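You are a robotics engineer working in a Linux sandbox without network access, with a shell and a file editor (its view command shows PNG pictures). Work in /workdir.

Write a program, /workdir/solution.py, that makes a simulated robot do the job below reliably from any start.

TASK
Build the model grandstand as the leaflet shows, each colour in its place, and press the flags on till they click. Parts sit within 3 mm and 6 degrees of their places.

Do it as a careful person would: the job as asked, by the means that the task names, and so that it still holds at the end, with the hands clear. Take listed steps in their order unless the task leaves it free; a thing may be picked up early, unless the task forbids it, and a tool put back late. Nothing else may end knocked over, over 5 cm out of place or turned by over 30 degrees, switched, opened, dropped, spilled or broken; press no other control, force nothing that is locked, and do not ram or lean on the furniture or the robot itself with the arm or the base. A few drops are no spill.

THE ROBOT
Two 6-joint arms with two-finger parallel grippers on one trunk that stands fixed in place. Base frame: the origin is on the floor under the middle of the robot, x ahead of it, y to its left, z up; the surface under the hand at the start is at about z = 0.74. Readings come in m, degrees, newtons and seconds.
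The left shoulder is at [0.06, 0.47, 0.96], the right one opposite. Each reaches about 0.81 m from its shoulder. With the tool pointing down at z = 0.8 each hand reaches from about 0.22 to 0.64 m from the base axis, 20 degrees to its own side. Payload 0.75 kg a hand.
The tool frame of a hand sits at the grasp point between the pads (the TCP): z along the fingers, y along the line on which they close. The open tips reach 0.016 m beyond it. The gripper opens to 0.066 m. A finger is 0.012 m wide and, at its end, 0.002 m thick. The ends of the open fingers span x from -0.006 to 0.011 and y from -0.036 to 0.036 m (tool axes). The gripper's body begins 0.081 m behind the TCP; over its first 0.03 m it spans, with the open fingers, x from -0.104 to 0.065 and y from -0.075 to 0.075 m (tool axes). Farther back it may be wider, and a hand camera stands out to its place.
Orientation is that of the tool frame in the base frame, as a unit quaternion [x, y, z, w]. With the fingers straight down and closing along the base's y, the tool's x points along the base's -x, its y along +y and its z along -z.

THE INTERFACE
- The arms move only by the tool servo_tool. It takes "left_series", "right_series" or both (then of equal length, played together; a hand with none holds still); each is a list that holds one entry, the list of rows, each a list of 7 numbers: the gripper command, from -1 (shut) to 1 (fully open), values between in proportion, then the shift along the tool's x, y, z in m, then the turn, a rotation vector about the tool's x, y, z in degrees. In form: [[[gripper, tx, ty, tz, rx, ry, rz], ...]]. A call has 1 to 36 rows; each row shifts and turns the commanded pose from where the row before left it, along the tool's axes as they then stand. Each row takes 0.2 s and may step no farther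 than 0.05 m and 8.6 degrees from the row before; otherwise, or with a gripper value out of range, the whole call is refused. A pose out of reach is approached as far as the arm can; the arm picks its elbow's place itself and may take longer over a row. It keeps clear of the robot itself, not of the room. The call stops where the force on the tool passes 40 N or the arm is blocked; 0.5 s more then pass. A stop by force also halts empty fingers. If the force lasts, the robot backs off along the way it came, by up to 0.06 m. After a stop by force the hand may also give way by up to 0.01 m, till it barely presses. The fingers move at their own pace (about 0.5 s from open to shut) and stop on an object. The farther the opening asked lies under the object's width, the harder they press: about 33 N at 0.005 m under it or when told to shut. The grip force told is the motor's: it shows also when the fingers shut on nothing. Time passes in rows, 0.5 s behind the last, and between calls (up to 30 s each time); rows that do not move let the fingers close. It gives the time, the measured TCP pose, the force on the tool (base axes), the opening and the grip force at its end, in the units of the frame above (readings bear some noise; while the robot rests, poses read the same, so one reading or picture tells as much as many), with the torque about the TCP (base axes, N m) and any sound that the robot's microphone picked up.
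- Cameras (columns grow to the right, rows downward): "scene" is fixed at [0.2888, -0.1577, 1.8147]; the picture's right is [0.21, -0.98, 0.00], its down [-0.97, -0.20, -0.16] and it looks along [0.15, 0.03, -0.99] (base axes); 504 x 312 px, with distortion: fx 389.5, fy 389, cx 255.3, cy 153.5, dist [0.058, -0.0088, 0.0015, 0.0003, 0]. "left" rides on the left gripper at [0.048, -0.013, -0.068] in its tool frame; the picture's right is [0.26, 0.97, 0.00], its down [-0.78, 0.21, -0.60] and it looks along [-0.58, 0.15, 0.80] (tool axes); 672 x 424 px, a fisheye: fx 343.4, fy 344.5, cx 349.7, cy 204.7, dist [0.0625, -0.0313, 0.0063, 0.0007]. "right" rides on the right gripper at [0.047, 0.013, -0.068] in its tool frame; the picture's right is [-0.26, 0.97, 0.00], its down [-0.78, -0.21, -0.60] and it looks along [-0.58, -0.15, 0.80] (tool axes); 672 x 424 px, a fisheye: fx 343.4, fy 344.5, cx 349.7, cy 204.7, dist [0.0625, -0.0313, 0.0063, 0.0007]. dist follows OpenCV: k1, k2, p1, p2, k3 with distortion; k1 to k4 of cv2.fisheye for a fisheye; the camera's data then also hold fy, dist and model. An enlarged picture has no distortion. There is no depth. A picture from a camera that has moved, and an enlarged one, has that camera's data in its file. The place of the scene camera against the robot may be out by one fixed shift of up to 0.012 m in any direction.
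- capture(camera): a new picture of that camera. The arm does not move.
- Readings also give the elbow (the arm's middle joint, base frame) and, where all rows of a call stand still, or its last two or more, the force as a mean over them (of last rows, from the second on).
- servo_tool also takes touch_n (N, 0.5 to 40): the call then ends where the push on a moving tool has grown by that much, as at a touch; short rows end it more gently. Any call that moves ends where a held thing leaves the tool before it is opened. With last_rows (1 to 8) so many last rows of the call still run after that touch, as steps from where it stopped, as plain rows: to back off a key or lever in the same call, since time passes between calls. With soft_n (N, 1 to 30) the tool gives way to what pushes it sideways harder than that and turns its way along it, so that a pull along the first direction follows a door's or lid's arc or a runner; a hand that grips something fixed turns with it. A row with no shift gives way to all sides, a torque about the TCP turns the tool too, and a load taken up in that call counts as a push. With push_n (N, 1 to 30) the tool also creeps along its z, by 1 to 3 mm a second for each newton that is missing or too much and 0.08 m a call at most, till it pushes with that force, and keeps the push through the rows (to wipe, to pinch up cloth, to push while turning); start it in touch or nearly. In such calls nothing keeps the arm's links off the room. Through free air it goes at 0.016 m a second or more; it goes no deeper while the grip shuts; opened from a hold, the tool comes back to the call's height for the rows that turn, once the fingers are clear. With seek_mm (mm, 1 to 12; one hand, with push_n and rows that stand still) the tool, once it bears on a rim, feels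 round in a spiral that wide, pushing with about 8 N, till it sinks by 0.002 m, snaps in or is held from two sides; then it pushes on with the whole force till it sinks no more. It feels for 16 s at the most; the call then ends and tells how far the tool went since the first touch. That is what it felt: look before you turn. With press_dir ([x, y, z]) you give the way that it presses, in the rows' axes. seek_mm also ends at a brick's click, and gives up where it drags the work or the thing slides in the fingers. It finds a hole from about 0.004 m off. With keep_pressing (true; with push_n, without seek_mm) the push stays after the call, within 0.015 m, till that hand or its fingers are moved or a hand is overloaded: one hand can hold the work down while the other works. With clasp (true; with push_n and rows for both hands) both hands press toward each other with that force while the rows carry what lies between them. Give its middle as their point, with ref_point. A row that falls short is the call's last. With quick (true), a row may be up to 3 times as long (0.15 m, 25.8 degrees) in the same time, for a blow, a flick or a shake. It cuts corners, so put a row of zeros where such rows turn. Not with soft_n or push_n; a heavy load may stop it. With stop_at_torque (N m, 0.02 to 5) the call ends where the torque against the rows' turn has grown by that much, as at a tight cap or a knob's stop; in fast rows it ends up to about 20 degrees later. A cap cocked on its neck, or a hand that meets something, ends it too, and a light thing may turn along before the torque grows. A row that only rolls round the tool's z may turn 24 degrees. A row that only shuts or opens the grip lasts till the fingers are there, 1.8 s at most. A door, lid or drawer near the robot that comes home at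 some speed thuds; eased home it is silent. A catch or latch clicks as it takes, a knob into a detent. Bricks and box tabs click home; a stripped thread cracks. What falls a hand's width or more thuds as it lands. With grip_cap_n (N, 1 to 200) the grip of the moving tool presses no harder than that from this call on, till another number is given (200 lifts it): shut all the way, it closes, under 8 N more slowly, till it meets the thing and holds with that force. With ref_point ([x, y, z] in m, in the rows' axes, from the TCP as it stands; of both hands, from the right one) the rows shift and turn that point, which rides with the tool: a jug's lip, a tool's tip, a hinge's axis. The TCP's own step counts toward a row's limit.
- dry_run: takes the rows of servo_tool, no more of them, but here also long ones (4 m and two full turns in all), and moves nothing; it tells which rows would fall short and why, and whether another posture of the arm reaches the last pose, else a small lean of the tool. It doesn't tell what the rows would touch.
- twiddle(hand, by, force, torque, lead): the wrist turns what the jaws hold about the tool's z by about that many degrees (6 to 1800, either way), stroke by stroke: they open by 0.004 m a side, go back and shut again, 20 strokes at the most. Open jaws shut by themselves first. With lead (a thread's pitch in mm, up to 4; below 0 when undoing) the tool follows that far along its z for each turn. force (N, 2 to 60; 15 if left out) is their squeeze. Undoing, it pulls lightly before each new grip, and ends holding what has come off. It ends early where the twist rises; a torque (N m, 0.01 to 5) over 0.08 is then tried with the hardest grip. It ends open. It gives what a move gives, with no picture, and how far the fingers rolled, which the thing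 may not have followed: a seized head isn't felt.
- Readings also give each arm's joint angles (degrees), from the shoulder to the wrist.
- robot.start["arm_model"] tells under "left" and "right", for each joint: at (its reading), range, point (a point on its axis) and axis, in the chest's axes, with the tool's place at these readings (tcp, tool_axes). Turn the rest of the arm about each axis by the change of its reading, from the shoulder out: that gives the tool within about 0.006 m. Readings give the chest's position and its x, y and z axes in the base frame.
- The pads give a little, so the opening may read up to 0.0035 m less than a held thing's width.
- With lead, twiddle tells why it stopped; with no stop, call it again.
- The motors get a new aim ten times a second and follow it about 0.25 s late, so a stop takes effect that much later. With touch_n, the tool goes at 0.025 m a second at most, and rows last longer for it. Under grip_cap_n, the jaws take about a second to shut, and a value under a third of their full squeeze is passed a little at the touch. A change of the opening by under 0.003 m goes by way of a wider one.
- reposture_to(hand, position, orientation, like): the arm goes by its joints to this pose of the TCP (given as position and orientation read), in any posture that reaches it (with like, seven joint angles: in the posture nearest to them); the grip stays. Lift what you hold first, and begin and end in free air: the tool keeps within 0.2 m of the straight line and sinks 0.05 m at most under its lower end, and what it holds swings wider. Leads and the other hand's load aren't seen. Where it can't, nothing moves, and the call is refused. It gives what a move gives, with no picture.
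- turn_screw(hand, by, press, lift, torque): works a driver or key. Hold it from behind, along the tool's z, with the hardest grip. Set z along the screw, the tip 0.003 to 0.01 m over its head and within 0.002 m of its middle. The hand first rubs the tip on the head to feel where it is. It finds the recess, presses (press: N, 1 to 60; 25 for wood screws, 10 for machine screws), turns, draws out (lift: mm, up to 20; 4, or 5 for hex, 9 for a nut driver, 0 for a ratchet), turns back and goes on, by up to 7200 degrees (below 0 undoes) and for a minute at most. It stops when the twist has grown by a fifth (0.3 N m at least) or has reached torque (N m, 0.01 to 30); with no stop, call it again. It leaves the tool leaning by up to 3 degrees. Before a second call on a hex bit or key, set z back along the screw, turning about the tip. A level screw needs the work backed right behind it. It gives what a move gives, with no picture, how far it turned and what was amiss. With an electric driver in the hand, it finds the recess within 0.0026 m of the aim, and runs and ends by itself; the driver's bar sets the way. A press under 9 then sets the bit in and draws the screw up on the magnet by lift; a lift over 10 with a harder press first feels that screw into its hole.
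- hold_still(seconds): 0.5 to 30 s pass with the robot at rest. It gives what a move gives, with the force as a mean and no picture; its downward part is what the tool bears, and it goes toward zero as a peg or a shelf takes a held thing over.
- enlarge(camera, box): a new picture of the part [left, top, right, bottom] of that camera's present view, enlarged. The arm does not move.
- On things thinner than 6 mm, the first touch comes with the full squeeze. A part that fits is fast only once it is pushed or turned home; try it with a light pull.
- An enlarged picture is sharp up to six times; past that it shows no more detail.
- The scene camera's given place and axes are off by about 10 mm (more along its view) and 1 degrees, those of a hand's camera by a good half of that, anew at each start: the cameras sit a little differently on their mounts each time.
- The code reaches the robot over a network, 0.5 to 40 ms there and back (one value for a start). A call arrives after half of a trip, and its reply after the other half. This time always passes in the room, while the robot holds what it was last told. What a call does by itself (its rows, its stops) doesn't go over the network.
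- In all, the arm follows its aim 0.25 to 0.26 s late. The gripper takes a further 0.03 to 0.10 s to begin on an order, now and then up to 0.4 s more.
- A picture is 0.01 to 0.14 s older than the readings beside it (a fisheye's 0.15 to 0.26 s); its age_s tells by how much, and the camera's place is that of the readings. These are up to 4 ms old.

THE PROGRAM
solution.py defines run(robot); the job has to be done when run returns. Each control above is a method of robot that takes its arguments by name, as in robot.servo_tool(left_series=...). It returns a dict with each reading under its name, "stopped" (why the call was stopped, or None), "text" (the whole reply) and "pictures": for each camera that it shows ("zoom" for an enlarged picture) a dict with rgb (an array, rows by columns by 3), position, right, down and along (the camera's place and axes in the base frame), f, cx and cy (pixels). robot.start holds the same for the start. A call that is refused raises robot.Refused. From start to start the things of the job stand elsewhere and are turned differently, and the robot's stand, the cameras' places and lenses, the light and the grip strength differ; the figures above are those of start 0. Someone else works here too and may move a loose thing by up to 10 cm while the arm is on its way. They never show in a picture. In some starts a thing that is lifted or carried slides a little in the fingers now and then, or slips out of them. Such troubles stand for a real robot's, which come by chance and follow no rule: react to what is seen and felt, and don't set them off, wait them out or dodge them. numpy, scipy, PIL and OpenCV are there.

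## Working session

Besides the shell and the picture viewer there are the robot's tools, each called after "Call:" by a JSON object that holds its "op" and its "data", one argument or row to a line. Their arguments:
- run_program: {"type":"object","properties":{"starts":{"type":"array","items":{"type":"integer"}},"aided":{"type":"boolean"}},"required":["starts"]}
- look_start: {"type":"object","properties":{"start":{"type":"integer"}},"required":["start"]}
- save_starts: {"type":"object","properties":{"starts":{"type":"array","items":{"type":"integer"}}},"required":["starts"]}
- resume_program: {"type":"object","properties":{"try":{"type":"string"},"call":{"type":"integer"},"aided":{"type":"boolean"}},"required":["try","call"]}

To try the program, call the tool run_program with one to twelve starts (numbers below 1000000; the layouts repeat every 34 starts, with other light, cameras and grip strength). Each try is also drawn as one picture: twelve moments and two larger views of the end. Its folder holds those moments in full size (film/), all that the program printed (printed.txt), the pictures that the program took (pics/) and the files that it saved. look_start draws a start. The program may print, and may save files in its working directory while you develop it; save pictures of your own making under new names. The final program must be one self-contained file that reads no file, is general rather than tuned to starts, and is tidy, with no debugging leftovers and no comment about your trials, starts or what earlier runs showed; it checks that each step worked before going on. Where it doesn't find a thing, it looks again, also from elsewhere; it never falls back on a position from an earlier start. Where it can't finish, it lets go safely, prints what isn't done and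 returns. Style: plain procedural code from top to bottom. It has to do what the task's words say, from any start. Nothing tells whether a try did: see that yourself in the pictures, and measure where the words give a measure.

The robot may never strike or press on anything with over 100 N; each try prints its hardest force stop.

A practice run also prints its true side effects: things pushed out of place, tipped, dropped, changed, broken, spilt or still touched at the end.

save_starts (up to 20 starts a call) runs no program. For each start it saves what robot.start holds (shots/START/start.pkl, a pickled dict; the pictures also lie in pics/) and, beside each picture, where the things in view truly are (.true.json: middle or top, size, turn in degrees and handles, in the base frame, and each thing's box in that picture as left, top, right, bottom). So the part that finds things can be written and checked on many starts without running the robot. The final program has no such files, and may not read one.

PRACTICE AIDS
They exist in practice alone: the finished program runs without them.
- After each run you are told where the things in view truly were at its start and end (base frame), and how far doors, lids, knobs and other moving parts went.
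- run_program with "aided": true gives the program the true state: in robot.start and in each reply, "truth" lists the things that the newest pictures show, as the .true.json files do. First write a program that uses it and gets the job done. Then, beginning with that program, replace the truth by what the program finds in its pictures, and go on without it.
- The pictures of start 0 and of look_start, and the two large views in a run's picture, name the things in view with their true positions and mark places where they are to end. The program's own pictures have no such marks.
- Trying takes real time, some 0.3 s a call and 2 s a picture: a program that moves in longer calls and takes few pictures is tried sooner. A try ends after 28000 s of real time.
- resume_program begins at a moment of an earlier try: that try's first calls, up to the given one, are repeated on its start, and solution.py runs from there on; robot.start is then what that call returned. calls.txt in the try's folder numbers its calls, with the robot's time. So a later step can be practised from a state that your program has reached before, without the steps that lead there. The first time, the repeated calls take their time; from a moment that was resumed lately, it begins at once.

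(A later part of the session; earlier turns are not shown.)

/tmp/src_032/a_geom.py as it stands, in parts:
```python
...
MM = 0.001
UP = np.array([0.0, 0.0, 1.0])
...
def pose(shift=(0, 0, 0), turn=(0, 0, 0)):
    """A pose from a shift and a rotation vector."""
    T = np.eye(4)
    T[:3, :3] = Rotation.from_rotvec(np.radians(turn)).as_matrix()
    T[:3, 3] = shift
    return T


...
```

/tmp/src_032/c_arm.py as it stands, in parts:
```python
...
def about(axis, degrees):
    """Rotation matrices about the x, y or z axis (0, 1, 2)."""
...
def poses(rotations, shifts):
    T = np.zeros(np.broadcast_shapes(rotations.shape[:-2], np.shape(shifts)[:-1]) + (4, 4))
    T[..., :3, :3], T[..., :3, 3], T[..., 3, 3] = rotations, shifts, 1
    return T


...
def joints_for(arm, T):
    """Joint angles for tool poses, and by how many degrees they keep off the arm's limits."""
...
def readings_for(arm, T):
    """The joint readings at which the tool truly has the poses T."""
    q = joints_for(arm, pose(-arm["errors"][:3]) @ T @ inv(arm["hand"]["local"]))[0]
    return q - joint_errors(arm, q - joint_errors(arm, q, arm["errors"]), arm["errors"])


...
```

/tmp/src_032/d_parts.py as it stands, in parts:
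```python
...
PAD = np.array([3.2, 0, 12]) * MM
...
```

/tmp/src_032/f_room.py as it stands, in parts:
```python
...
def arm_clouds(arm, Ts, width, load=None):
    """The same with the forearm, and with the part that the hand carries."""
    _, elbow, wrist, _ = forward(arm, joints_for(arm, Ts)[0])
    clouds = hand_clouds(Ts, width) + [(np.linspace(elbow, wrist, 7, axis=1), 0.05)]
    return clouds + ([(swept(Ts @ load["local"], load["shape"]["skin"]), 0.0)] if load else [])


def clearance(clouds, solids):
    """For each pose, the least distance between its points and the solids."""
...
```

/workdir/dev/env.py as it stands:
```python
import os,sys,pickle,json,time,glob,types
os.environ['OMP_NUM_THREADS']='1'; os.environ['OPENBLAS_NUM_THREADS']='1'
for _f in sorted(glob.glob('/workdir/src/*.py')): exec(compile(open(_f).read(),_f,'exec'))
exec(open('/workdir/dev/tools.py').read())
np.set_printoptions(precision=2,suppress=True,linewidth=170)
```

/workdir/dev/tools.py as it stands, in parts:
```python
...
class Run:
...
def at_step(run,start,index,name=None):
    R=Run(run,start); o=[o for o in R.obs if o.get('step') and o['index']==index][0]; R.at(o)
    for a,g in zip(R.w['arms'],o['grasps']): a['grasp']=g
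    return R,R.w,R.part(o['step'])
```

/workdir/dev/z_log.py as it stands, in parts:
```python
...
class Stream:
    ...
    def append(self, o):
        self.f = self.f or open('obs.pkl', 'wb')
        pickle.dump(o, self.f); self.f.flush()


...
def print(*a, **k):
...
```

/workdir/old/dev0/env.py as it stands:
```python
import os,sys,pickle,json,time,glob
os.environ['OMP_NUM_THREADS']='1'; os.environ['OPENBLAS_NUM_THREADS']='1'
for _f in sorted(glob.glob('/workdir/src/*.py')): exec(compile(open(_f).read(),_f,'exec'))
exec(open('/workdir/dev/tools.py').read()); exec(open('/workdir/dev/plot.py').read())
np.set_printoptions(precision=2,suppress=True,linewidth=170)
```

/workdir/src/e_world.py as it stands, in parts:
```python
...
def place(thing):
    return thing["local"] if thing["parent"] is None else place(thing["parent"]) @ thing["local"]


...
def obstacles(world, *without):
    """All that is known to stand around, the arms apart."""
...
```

```bash
cd /workdir; cat > /tmp/t.py <<'E'
exec(open('/workdir/dev/env.py').read())
R,w,p=at_step(34,65,928)
arm=w['arms'][1]; sol=obstacles(w,p); base=place(p)[:3,3]
az=np.degrees(np.arctan2(*(base-arm['shoulder'])[1::-1]))
for h in (10,20,26,32,45):
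  for flip in (0,180):
    out=[]
    for tilt in (40,45,50,55,60,65,70,75):
        T=poses(about(2,az)@about(1,180.-tilt)@about(2,flip),base+h*MM*UP)@pose(-PAD)
        q,room=joints_for(arm,T)
        c=clearance(arm_clouds(arm,T[None],0.02),sol)[0]
        out.append('%d: q1 %.0f r %.0f c %.0f'%(tilt,q[1],room,c/MM))
    print(h,flip,' | '.join(out))
print(np.hypot(*(base-arm['shoulder'])[:2]))
E
python /tmp/t.py; grep -h "pin .*flag True" runs/0{29,30,32,34}_start*/log.txt | sed -E 's/.*\] \[(.*)\]/\1/' | awk '{printf "(%d,%d) ", $1,$2}' | fold -w 200
```

```text
10 0 40: q1 83 r -17 c -3 | 45: q1 77 r -11 c 2 | 50: q1 72 r -6 c 3 | 55: q1 71 r -5 c 1 | 60: q1 70 r -12 c -7 | 65: q1 70 r -70 c -16 | 70: q1 71 r -70 c -25 | 75: q1 73 r -70 c -27
10 180 40: q1 83 r -17 c -7 | 45: q1 75 r -9 c -9 | 50: q1 72 r -9 c -21 | 55: q1 70 r -9 c -23 | 60: q1 70 r -70 c -26 | 65: q1 70 r -70 c -27 | 70: q1 72 r -70 c -6 | 75: q1 73 r -70 c -11
20 0 40: q1 82 r -16 c 1 | 45: q1 75 r -9 c 6 | 50: q1 71 r -5 c 11 | 55: q1 69 r -3 c 6 | 60: q1 68 r -11 c 1 | 65: q1 69 r -70 c -6 | 70: q1 70 r -70 c -15 | 75: q1 71 r -70 c -23
20 180 40: q1 82 r -16 c -0 | 45: q1 73 r -9 c -7 | 50: q1 70 r -9 c -11 | 55: q1 69 r -9 c -24 | 60: q1 68 r -70 c -25 | 65: q1 69 r -70 c -28 | 70: q1 70 r -70 c -26 | 75: q1 72 r -70 c -6
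26 0 40: q1 82 r -16 c 4 | 45: q1 74 r -8 c 9 | 50: q1 70 r -4 c 12 | 55: q1 68 r -2 c 12 | 60: q1 68 r -11 c 6 | 65: q1 68 r -70 c -1 | 70: q1 69 r -70 c -9 | 75: q1 70 r -70 c -17
26 180 40: q1 82 r -16 c 6 | 45: q1 72 r -9 c -6 | 50: q1 69 r -9 c -5 | 55: q1 68 r -9 c -18 | 60: q1 68 r -12 c -27 | 65: q1 68 r -70 c -28 | 70: q1 69 r -70 c -27 | 75: q1 71 r -70 c -28
32 0 40: q1 81 r -15 c 7 | 45: q1 73 r -7 c 9 | 50: q1 69 r -3 c 12 | 55: q1 67 r -1 c 15 | 60: q1 67 r -10 c 9 | 65: q1 67 r -70 c 4 | 70: q1 68 r -70 c -5 | 75: q1 69 r -70 c -11
32 180 40: q1 81 r -15 c 10 | 45: q1 72 r -9 c -0 | 50: q1 69 r -9 c -5 | 55: q1 67 r -9 c -12 | 60: q1 67 r -12 c -24 | 65: q1 67 r -70 c -26 | 70: q1 68 r -70 c -25 | 75: q1 70 r -70 c -26
45 0 40: q1 80 r -14 c 7 | 45: q1 72 r -6 c 11 | 50: q1 68 r -2 c 15 | 55: q1 66 r -0 c 19 | 60: q1 65 r -9 c 19 | 65: q1 65 r -70 c 13 | 70: q1 66 r -70 c 7 | 75: q1 67 r -70 c -3
45 180 40: q1 80 r -14 c 10 | 45: q1 70 r -9 c 13 | 50: q1 67 r -9 c 0 | 55: q1 65 r -9 c -8 | 60: q1 65 r -11 c -11 | 65: q1 65 r -70 c -22 | 70: q1 66 r -70 c -26 | 75: q1 68 r -70 c -27
0.7449579666174488
(-172,-237) (-87,-43) (-113,-482) (-163,-523) (-23,-523) (-61,-444) (-188,-426) (-124,-440) (198,-337) (153,-419) (-119,-383) (-45,-253) (-114,-394) (-97,-115) (-5,-172) (-209,-296) (-183,-376) (-113,
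-110) (-80,-482) (218,-335) (-106,-232) (90,-531) (-203,-182) (111,-463) (-114,-397) (-126,-499) (-120,-189) (-196,-167) (160,-405) (161,-405) (-143,-275) (-154,-6) (-61,-444) (-61,-445) (-24,-164) (-
188,-427) (-125,-442) (-152,-259) (3,-495) (-129,-60) (80,-469) (-189,17) (-172,-476) (35,-537) (-34,-483) (-97,-504) (-9,-496) (-120,-59) (-140,-373) (-137,-402) (-175,-62) (-166,-87) (-119,-278) (-1
16,-334) (-161,-502) (-188,-489) (-100,-511) (15,-206) (-42,-480) (24,-462) (-120,-189) (-195,-167) (160,-407) (-151,-487) (-24,-165) (194,-458) (-10,-524) (267,-379) (-147,-429) (86,-495) (-189,18) (
-172,-479) (-34,-482) (37,-536) (-140,-374) (-120,-60) (-121,-362) (251,-230) (-98,-116) (-115,-395) (-6,-172) (-210,-296) (-183,-376) (-113,-110) 
```

```bash
cd /workdir; cat > /tmp/t.py <<'E'
exec(open('/workdir/dev/env.py').read())
for run,start in [(34,s) for s in (32,33,55,58,65,56,80,108,81,82,102,103)]+[(32,s) for s in (20,22,23,25,26,27,28,29)]:
    R=Run(run,start); w=R.w; arm=w['arms'][1]; k=place(w['kit'])[:3,3]
    true=np.array([round((k[0]-0.42)/0.05)*0.05+0.42, round((k[1]+0.025)/0.05)*0.05-0.025,0.7637])
    base=np.array([0.7695,-0.2545,0.74])+(k-true)
    az=np.degrees(np.arctan2(*(base-arm['shoulder'])[1::-1])); out=[]
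    for h,tilt in ((10,52),(48,50),(48,55)):
        T=poses(about(2,az)@about(1,180.-tilt),base+h*MM*UP)@pose(-PAD)
        q,room=joints_for(arm,T); r=readings_for(arm,T)
        out.append('q1 %.1f room %.1f read q1 %.1f pitch %.1f'%(q[1],room,r[1],r[4]))
    print(start,((k-true)/MM).round(),' | '.join(out))
E
python /tmp/t.py
```

```text
32 [3. 1. 0.] q1 71.3 room -5.3 read q1 70.2 pitch 13.6 | q1 67.2 room -1.2 read q1 66.1 pitch 20.2 | q1 65.3 room -0.4 read q1 64.4 pitch 10.4
33 [-1. -1.  0.] q1 69.9 room -3.9 read q1 69.9 pitch 13.3 | q1 65.7 room 0.3 read q1 65.8 pitch 19.8 | q1 64.1 room -1.6 read q1 64.1 pitch 10.1
55 [4. 3. 0.] q1 71.8 room -5.8 read q1 70.4 pitch 13.6 | q1 67.7 room -1.7 read q1 66.3 pitch 20.1 | q1 65.7 room 0.1 read q1 64.6 pitch 10.3
58 [-3. -5. -0.] q1 68.9 room -2.9 read q1 68.4 pitch 9.2 | q1 64.7 room 1.3 read q1 64.2 pitch 15.7 | q1 63.2 room -2.7 read q1 62.8 pitch 6.2
65 [1. 2. 0.] q1 70.8 room -4.8 read q1 70.8 pitch 15.0 | q1 66.7 room -0.7 read q1 66.7 pitch 21.5 | q1 64.9 room -0.8 read q1 64.9 pitch 11.6
56 [-2. -2.  0.] q1 69.7 room -3.7 read q1 69.4 pitch 12.2 | q1 65.6 room 0.4 read q1 65.2 pitch 18.7 | q1 64.0 room -1.9 read q1 63.7 pitch 9.0
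80 [-2. -3.  0.] q1 69.3 room -3.3 read q1 70.1 pitch 13.0 | q1 65.2 room 0.8 read q1 66.0 pitch 19.5 | q1 63.6 room -2.2 read q1 64.2 pitch 9.7
108 [8. 5. 0.] q1 73.6 room -7.6 read q1 74.2 pitch 21.2 | q1 69.6 room -3.6 read q1 70.3 pitch 27.8 | q1 67.2 room -1.2 read q1 67.6 pitch 17.1
81 [-2.  4.  0.] q1 70.1 room -4.1 read q1 70.2 pitch 14.4 | q1 65.9 room 0.1 read q1 66.1 pitch 20.9 | q1 64.3 room -1.5 read q1 64.4 pitch 11.1
82 [7. 6. 1.] q1 73.2 room -7.2 read q1 73.7 pitch 20.1 | q1 69.3 room -3.3 read q1 69.7 pitch 26.7 | q1 66.9 room -0.9 read q1 67.3 pitch 16.1
102 [-2. -1.  0.] q1 69.6 room -3.6 read q1 69.3 pitch 11.2 | q1 65.5 room 0.5 read q1 65.2 pitch 17.8 | q1 63.9 room -2.0 read q1 63.7 pitch 8.2
103 [ 3.  3. -0.] q1 71.7 room -5.7 read q1 71.1 pitch 16.4 | q1 67.6 room -1.6 read q1 67.0 pitch 22.9 | q1 65.7 room -0.0 read q1 65.1 pitch 12.9
20 [-3.  2.  0.] q1 69.4 room -3.4 read q1 69.6 pitch 12.7 | q1 65.3 room 0.7 read q1 65.4 pitch 19.3 | q1 63.7 room -2.1 read q1 63.9 pitch 9.6
22 [-1. -3.  0.] q1 69.7 room -3.7 read q1 69.3 pitch 12.0 | q1 65.6 room 0.4 read q1 65.1 pitch 18.6 | q1 64.0 room -1.8 read q1 63.6 pitch 9.0
23 [ 3.  1. -0.] q1 71.3 room -5.3 read q1 70.6 pitch 14.2 | q1 67.2 room -1.2 read q1 66.4 pitch 20.7 | q1 65.3 room -0.4 read q1 64.7 pitch 10.8
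25 [ 3. -2.  0.] q1 71.0 room -5.0 read q1 71.7 pitch 16.6 | q1 66.9 room -0.9 read q1 67.7 pitch 23.2 | q1 65.1 room -0.6 read q1 65.7 pitch 13.1
26 [ 1. -4.  0.] q1 70.2 room -4.2 read q1 70.1 pitch 13.4 | q1 66.0 room -0.0 read q1 65.9 pitch 20.0 | q1 64.4 room -1.4 read q1 64.2 pitch 10.2
27 [-3.  3.  0.] q1 69.5 room -3.5 read q1 68.7 pitch 10.6 | q1 65.4 room 0.6 read q1 64.5 pitch 17.1 | q1 63.8 room -2.0 read q1 63.0 pitch 7.6
28 [-5. -3.  0.] q1 68.7 room -2.7 read q1 68.3 pitch 9.6 | q1 64.5 room 1.5 read q1 64.1 pitch 16.1 | q1 63.1 room -2.8 read q1 62.7 pitch 6.6
29 [ 3.  6. -0.] q1 71.8 room -5.8 read q1 71.1 pitch 16.7 | q1 67.7 room -1.7 read q1 67.0 pitch 23.2 | q1 65.7 room 0.1 read q1 65.1 pitch 13.3
```

```bash
cd /workdir && wc -l src/*.py && cat mk.sh && ls runs | tail -15
```

```text
   274 src/a_geom.py
   180 src/b_fit.py
   108 src/c_arm.py
   179 src/d_parts.py
   325 src/e_world.py
   131 src/f_room.py
   109 src/g_move.py
   282 src/h_find.py
   206 src/h_hunt.py
   274 src/i_plan.py
   475 src/j_job.py
  2543 total
#!/bin/sh
# mk.sh            -> final file;  mk.sh dev [experiment] -> with logging
cd /workdir
if [ "$1" = dev ]; then cat src/*.py dev/z_log.py $2 > solution.py; else cat src/*.py > solution.py; fi
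python -c "import ast;ast.parse(open('/workdir/solution.py').read())" && wc -l solution.py
032_start30
032_start31
033_start24
034_start102
034_start103
034_start108
034_start32
034_start33
034_start55
034_start56
034_start58
034_start65
034_start80
034_start81
034_start82
```

```bash
cd /workdir && cat src/i_plan.py
```

```text
# ---------------------------------------------------------------- choosing grasps

KINDS = ("build", "rest", "park", "hand")
MAT_SPOTS = np.array([(x, y, MAT) for x in (-160, -120, -30, 60) for y in range(-380, 400, 54)]) * MM
ROOF_SPOTS = np.array([(-42, y, 4) for y in (-80, -25, 25, 80)]) * MM


def places_along(a, b):
    """Places for a finger's pad between two edges."""
    insets = np.array([3, 4.5] if b - a < 0.02 else [4.5, 8]) * MM
    insets = insets[insets < (b - a) / 2 - 0.7 * MM]
    return np.r_[a + insets, b - insets, np.linspace(a, b, 2 * int((b - a) / 0.035) + 3)[1:-1]]


def with_room(shape, grasps):
    """Those grasps in which the open hand keeps off the part, each with how far it backs off to be clear of it."""
    for back in (0, 0.012, 0.03):
        clouds = hand_clouds(grasps["G"] @ pose((0, 0, -back)), grasps["width"] + 2 * GAP)
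        grasps = some(grasps, clearance(clouds, shape["bulk"]) > 2.2 * MM)
    skin = swept(inv(grasps["G"]), shape["skin"])
    between = np.where(np.abs(skin[..., 0] - PAD[0]) < 0.02, 0.016 - skin[..., 2], 0).max(1)
    return dict(grasps, back=np.maximum(between + 0.012, 0.03))


def grasps_of(shape):
    """All useful ways to pinch a part squarely: the tool's pose in the part's frame, the width between the fingers
    and a cost."""
    if "grasps" in shape:
        return shape["grasps"]
    pad = np.array([(-4.7, 0, 3.3), (4.7, 0, 3.3), (-3, 0, -2), (3, 0, -2), (0, 0, 1)]) * MM
    found = []
    for *spans, axis, turn, penalty in shape["pinches"]:
        low, high = np.array(spans).T * MM
        lines = [places_along(a, b) for a, b in zip(low, high)]
        lines[axis] = [(low[axis] + high[axis]) / 2]
        facing = np.roll(np.eye(3), axis - 1, axis=0)
        R = np.concatenate([facing @ about(1, np.arange(0, 360, 15.0)) @ about(2, flip) for flip in (0.0, 180.0)])
        Gs = poses(R, np.array(list(itertools.product(*lines)))[:, None]).reshape(-1, 4, 4)
        inside = np.delete(np.minimum(swept(Gs, pad) - low, high - swept(Gs, pad)), axis, -1).min(-1)
        Gs = pose(turn=(0, 0, turn)) @ Gs
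        cost = penalty + np.mean(np.clip(1 - inside / (2 * MM), 0, 2.5) ** 2, 1)
        cost += np.sum(((Gs[:, :3, 3] - shape["hold"][0]) / shape["hold"][1]) ** 2, 1)
        keep = cost < cost.min() + 3.5
        found.append((Gs[keep] @ pose(-PAD), np.full(keep.sum(), high[axis] - low[axis]), cost[keep]))
    Gs, width, cost = map(np.concatenate, zip(*found))
    shape["grasps"] = with_room(shape, dict(G=Gs, width=width, cost=cost, square=Gs, narrow=width))
    return shape["grasps"]


def slanted_grasps(shape):
    """Pinches that meet the part's faces at a slant. Each keeps the square one, and its width, that it may end as."""
    square, found = grasps_of(shape), []
    square = some(square, square["cost"] < square["cost"].min() + 1.5)
    for slant, axis, back in itertools.product((-24, -12, 12, 24), np.eye(3)[::2], (0, 2.5 * MM)):
        Gs = square["G"] @ pose(PAD, slant * axis) @ pose(-PAD - back * UP)
        x, y, z = np.moveaxis(swept(inv(Gs), shape["skin"]) - PAD, -1, 0)
        touched = (np.abs(x) < 7 * MM) & (np.abs(z + 5 * MM) < 9 * MM)
        low, high = np.where(touched, y, 0).min(1), np.where(touched, y, 0).max(1)
        Gs[:, :3, 3] += Gs[:, :3, 1] * (low + high)[:, None] / 2
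        cost = square["cost"] + 2 + abs(slant) / 6 + 0.5 * back / MM
        found.append(some(dict(square, G=Gs, width=np.maximum(high - low, square["width"]), cost=cost), high - low > 0.9 * square["width"]))
    return with_room(shape, {key: np.concatenate([each[key] for each in found]) for key in square})


def some(grasps, ids):
    return {key: value[ids] for key, value in grasps.items()}


def reach_costs(arm, Ts, back, lift):
    """What it costs the arm to come to each tool pose from behind and to leave it upward; infinite out of reach."""
    body = np.concatenate([piece["corners"] for piece, side, _ in gripper() if not side])
    cost = np.full(Ts.shape[:-2], np.inf)
    above = (Ts[..., 2, :3] @ body.T).min(-1) + Ts[..., 2, 3] > TABLE_TOP + 5 * MM
    Ts, back = Ts[above], np.broadcast_to(back, above.shape)[above]
    q, room = joints_for(arm, Ts)
    room = np.min([room] + [joints_for(arm, T)[1] for T in (Ts @ poses(np.eye(3), -back[:, None] * UP), raised(Ts, lift))], 0)
    stretch = 2 * np.exp((14 + arm["bend"] - q[:, 2]).clip(None, 0) / 14)
    cost[above] = np.where(room > 0, 1.2 * np.exp(-room.clip(0) / 6) + stretch + 0.6 * (1 + Ts[:, 2, 2]), np.inf)
    return cost


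def room_on_way(arm, Ts, grasps, lift, solids):
    """How near the hand comes to the solids on that way."""
    wide = grasps["width"] + 2 * GAP
    room = clearance(arm_clouds(arm, Ts, wide), solids)
    for share, height in ((0.3, 0), (0.6, 0), (1, 0), (0, lift / 2), (0, lift)):
        fits = room > -1 * MM
        if fits.any():
            on_way = raised(Ts @ poses(np.eye(3), -share * grasps["back"][:, None] * UP), height)[fits]
            room[fits] = np.minimum(room[fits], clearance(arm_clouds(arm, on_way, (wide if share else grasps["width"])[fits]), solids) - 2 * MM * share)
    return room


def room_costs(arm, Ts, grasps, lift, solids):
    """What it costs that the hand comes near other things, above all near those that a touch would tip over."""
    room = room_on_way(arm, Ts, grasps, lift, solids)
    cost = np.where(room > -1 * MM, 2.5 * np.exp(-room / (1.5 * MM)) + np.exp(-room / (8 * MM)), np.inf)
    fits, frail = np.isfinite(cost), [s for s in solids if s["frail"]]
    if frail and fits.any():
        cost[fits] += 10 * np.exp(-room_on_way(arm, Ts[fits], some(grasps, fits), lift, frail) / (4 * MM))
    return cost


def costs_at(arm, T, grasps, lift, solids, most=500):
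    """For each grasp, what it costs the arm to take the part from the pose T, or to leave it there."""
    Ts = T @ grasps["G"]
    cost = reach_costs(arm, Ts, grasps["back"], lift)
    order = np.argsort(cost + grasps["cost"])[:np.isfinite(cost).sum()]
    out = np.full(len(Ts), np.inf)
    for first in range(0, len(order), 300):
        if np.isfinite(out).sum() < most:
            ids = order[first:first + 300]
            out[ids] = cost[ids] + room_costs(arm, Ts[ids], some(grasps, ids), lift, solids)
    return out


def alike(Gs, G, turn):
    """Which of the grasps pinch the part near where G does, and are turned less than about so many degrees from it."""
    apart = np.linalg.norm(Gs[:, :3, 3] + Gs[:, :3, :3] @ PAD - moved(G, PAD), axis=1)
    return (np.abs(Gs[:, :3, :3] - G[:3, :3]).max((1, 2)) < np.radians(turn)) & (apart < 0.02)


def varied(grasps, cost, count):
    """The cheapest grasps, passing over those much like a cheaper one."""
    cost, ids = cost.copy(), []
    while len(ids) < count and np.isfinite(cost).any():
        ids.append(cost.argmin())
        cost[alike(grasps["G"], grasps["G"][ids[-1]], 6)] = np.inf
    return np.array(ids, int)


def seat(part):
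    """The pose in which a part is to end, even if its support is yet to be built."""
    support = part["support"]
    return (place(support) if support.get("built", True) else seat(support)) @ part["goal"]


def goals_of(part):
    return [seat(part) @ pose(turn=(0, 0, turn)) for turn in part["shape"]["turns"]]


def to_come(world, part):
    """The parts that are yet to be built before this one, and their solids as they will then stand."""
    parts = [each for each in itertools.takewhile(lambda each: each is not part, world["parts"]) if not each["built"]]
    return parts, [placed(s, pose((-world["pull"], 0, 0)) @ seat(each)) for each in parts for s in each["shape"]["bulk"]]


def lift_of(part):
    return part["shape"]["sink"] + 18 * MM


def free_spots(world, part, solids):
    """Poses in which the part can rest on clear places of the mat, with more room if it has to wait for its turn.
    A flag can also stand on the finished roof, where a hand that lies nearly level has room."""
    shape, yaws = part["shape"], about(2, np.arange(0, 360, 30.0))
    rests = [rest for rest in shape["rests"] if shape["stands"] or rest[2, 2] < 0.9]
    Ts = place(world["kit"]) @ (poses(yaws, MAT_SPOTS[:, None]).reshape(-1, 1, 4, 4) @ rests).reshape(-1, 4, 4)
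    Ts = Ts[clearance([(swept(Ts, shape["skin"]), 0.0)], standing(world, solids)) > (0.035 if to_come(world, part)[0] else 0.018)]
    if part["clicks"] and part["support"]["built"]:
        Ts = np.concatenate([Ts, place(part["support"]) @ poses(yaws, ROOF_SPOTS[:, None]).reshape(-1, 4, 4)])
    return Ts


def vacant_places(world, part):
    """The places in the model that wait for parts of the same shape, unless those click on."""
    others = [each for each in world["parts"] if each["shape"] is part["shape"] and each is not part and not each["clicks"]]
    return np.array([goals_of(each) for each in others if each["support"].get("built", True) and not each["built"]]).reshape(-1, 4, 4)


def air_spots(part):
    """Poses in free air between the two arms."""
    turns = Rotation.create_group("I").as_matrix()
    turns = np.concatenate([about(2, np.arange(0, 360, 30.0)), turns])
    middles = np.array([(x, y, z) for x in (0.32, 0.4) for y in (-0.08, 0.0, 0.08) for z in (0.87, 0.93)])
    return (poses(turns, middles[:, None]) @ pose(-part["shape"]["middle"])).reshape(-1, 4, 4)


def hands_apart(first, second):
    """The room between two hands on one part, for each pair of their grasps."""
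    room = np.zeros((len(first["G"]), len(second["G"])))
    for k, (G, width, back) in enumerate(zip(first["G"], first["width"], first["back"])):
        solids = gripper_solids(G, width + GAP) + gripper_solids(G @ pose((0, 0, -back / 2)), width + 2 * GAP)
        room[k] = np.min([clearance(hand_clouds(second["G"] @ poses(np.eye(3), -share * second["back"][:, None] * UP),
                                                second["width"] + 2 * GAP), solids) for share in (0, 0.5, 1)], 0)
    return room


def best_relay(part, giver, first, taker, second, spots, kind, solids):
    """The cheapest way to pass the part from one of the first grasps to one of the second, at one of the spots.
    A part that can't tip over may be let go a little above the mat."""
    in_air, drop = kind == "hand", 3 * MM * (kind == "rest" and not part["shape"]["frail"])
    first, second = (some(grasps, varied(grasps, grasps["cost"], 60 if in_air else 120)) for grasps in (first, second))
    if not (len(first["G"]) and len(second["G"]) and len(spots)):
        return dict(kind=kind, cost=np.inf)
    pair = first["cost"][:, None] + second["cost"]
    if in_air:
        room = hands_apart(first, second)
        pair = pair + 1.5 + np.where(room > 2 * MM, 3 * np.exp(-room / (6 * MM)), np.inf)
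    lift = 0.0 if in_air else lift_of(part)
    give, take = (reach_costs(arm, spots[:, None] @ grasps["G"], grasps["back"], lift) for arm, grasps in ((giver, first), (taker, second)))
    extra = 1.5 + (1 - spots[:, 2, 2]) * (0.3 if in_air else 1)
    best = dict(cost=np.inf)
    bounds = np.array([(pair + a[:, None] + b).min() for a, b in zip(give, take)]) + extra
    for k in np.argsort(bounds)[:60]:
        if bounds[k] + 0.8 >= best["cost"]:
            break
        if in_air and clearance([(swept(spots[k:k + 1], part["shape"]["skin"]), 0.0)], solids)[0] < 0.025:
            continue
        for arm, grasps, cost, spot in ((giver, first, give[k], raised(spots[k], drop)), (taker, second, take[k], spots[k])):
            ids = np.flatnonzero(np.isfinite(cost))
            cost[ids] += room_costs(arm, spot @ grasps["G"][ids], some(grasps, ids), lift, solids)
        total = pair + give[k][:, None] + take[k] + extra[k]
        i, j = np.unravel_index(total.argmin(), total.shape)
        if total[i, j] < best["cost"]:
            best = dict(cost=total[i, j], arm=giver, grasp=some(first, i), spot=spots[k], taker=taker, regrasp=some(second, j))
    return dict(best, kind=kind)


def relays(world, part, takes, costs_on, solids):
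    """Plans that change the grip: the part is rested, parked in a vacant place or handed over, and then taken
    with a grasp that has the given costs from there on."""
    places = dict(rest=free_spots(world, part, solids), park=vacant_places(world, part), hand=air_spots(part))
    return [best_relay(part, arm, own, taker, dict(grasps_of(part["shape"]), cost=cost), spots, kind, solids)
            for taker, cost in zip(world["arms"], costs_on) for arm, own in takes for kind, spots in places.items()
            if kind != "hand" or arm is not taker]


def ways_to_take(world, part, grasps, solids):
    """For each arm that can take the part, or for the one that holds it, the grasps with their costs."""
    for arm in world["arms"]:
        if arm["held"] is part:
            return [(arm, some(dict(arm["grasp"], G=inv(part["local"]), cost=np.float64(0)), None))]
    costs = [grasps["cost"] + costs_at(arm, place(part), grasps, lift_of(part), solids, 1500) for arm in world["arms"]]
    return [(arm, some(dict(grasps, cost=cost), np.isfinite(cost))) for arm, cost in zip(world["arms"], costs) if np.isfinite(cost).any()]


def shut_in(world, part):
    """Whether a loose part will be much harder to take once the parts before it are built."""
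    parts, solids = to_come(world, part)
    now, later = (min((own["cost"].min() for _, own in ways_to_take(world, part, grasps_of(part["shape"]), around)), default=np.inf)
                  for around in (obstacles(world, part), obstacles(world, part, *parts) + solids))
    return later > now + 4


def plan(world, part, good_enough, kinds=KINDS):
    """How to get a part on toward its place: the arm and the grasp that take it, the spot to bring it to, and the
    cost, which is infinite if there is no way. Unless it can go straight there at a cost that is good enough,
    changes of grip are weighed too, after them slanted grasps, and last any move that leaves it easier to take."""
    def wary(grasps):
        return dict(grasps, cost=grasps["cost"] + 2 * sum(alike(grasps["G"], G, 22) for G in part["failed"]))

    def best():
        return min([each for each in plans if each["kind"] in kinds], key=lambda each: each["cost"], default=dict(cost=np.inf))

    grasps, solids, lift = wary(grasps_of(part["shape"])), obstacles(world, part), lift_of(part)
    goals, takes, plans = goals_of(part), ways_to_take(world, part, grasps, solids), []
    for (arm, own), goal in itertools.product(takes, goals):
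        cost = own["cost"] + costs_at(arm, goal, own, lift, solids, 200)
        plans.append(dict(cost=cost.min(), arm=arm, grasp=some(own, cost.argmin()), spot=goal, kind="build"))
    socketed = not part["shape"]["stands"] and part["parent"] is world["kit"] and place(part)[2, 2] > 0.9
    later = solids + to_come(world, part)[1]
    if best()["cost"] > good_enough:
        placing = grasps["cost"] + [np.min([costs_at(arm, goal, grasps, lift, later, 400) for goal in goals], 0) for arm in world["arms"]]
        plans += relays(world, part, takes, placing, later)
        if best()["cost"] > 18 and part["parent"] is world["kit"] and not socketed:
            slanted = ways_to_take(world, part, wary(slanted_grasps(part["shape"])), solids)
            plans += relays(world, part, slanted, placing, later)
            takes += slanted
    if best()["cost"] > (20 if part["shape"]["stands"] else 30) and not socketed:
        handy = np.where((grasps["G"][:, 2, 2] < -0.6) | (not part["shape"]["stands"]), 12 + grasps["cost"], np.inf)
        plans += relays(world, part, takes, [handy] * 2, later)
    return best()
```

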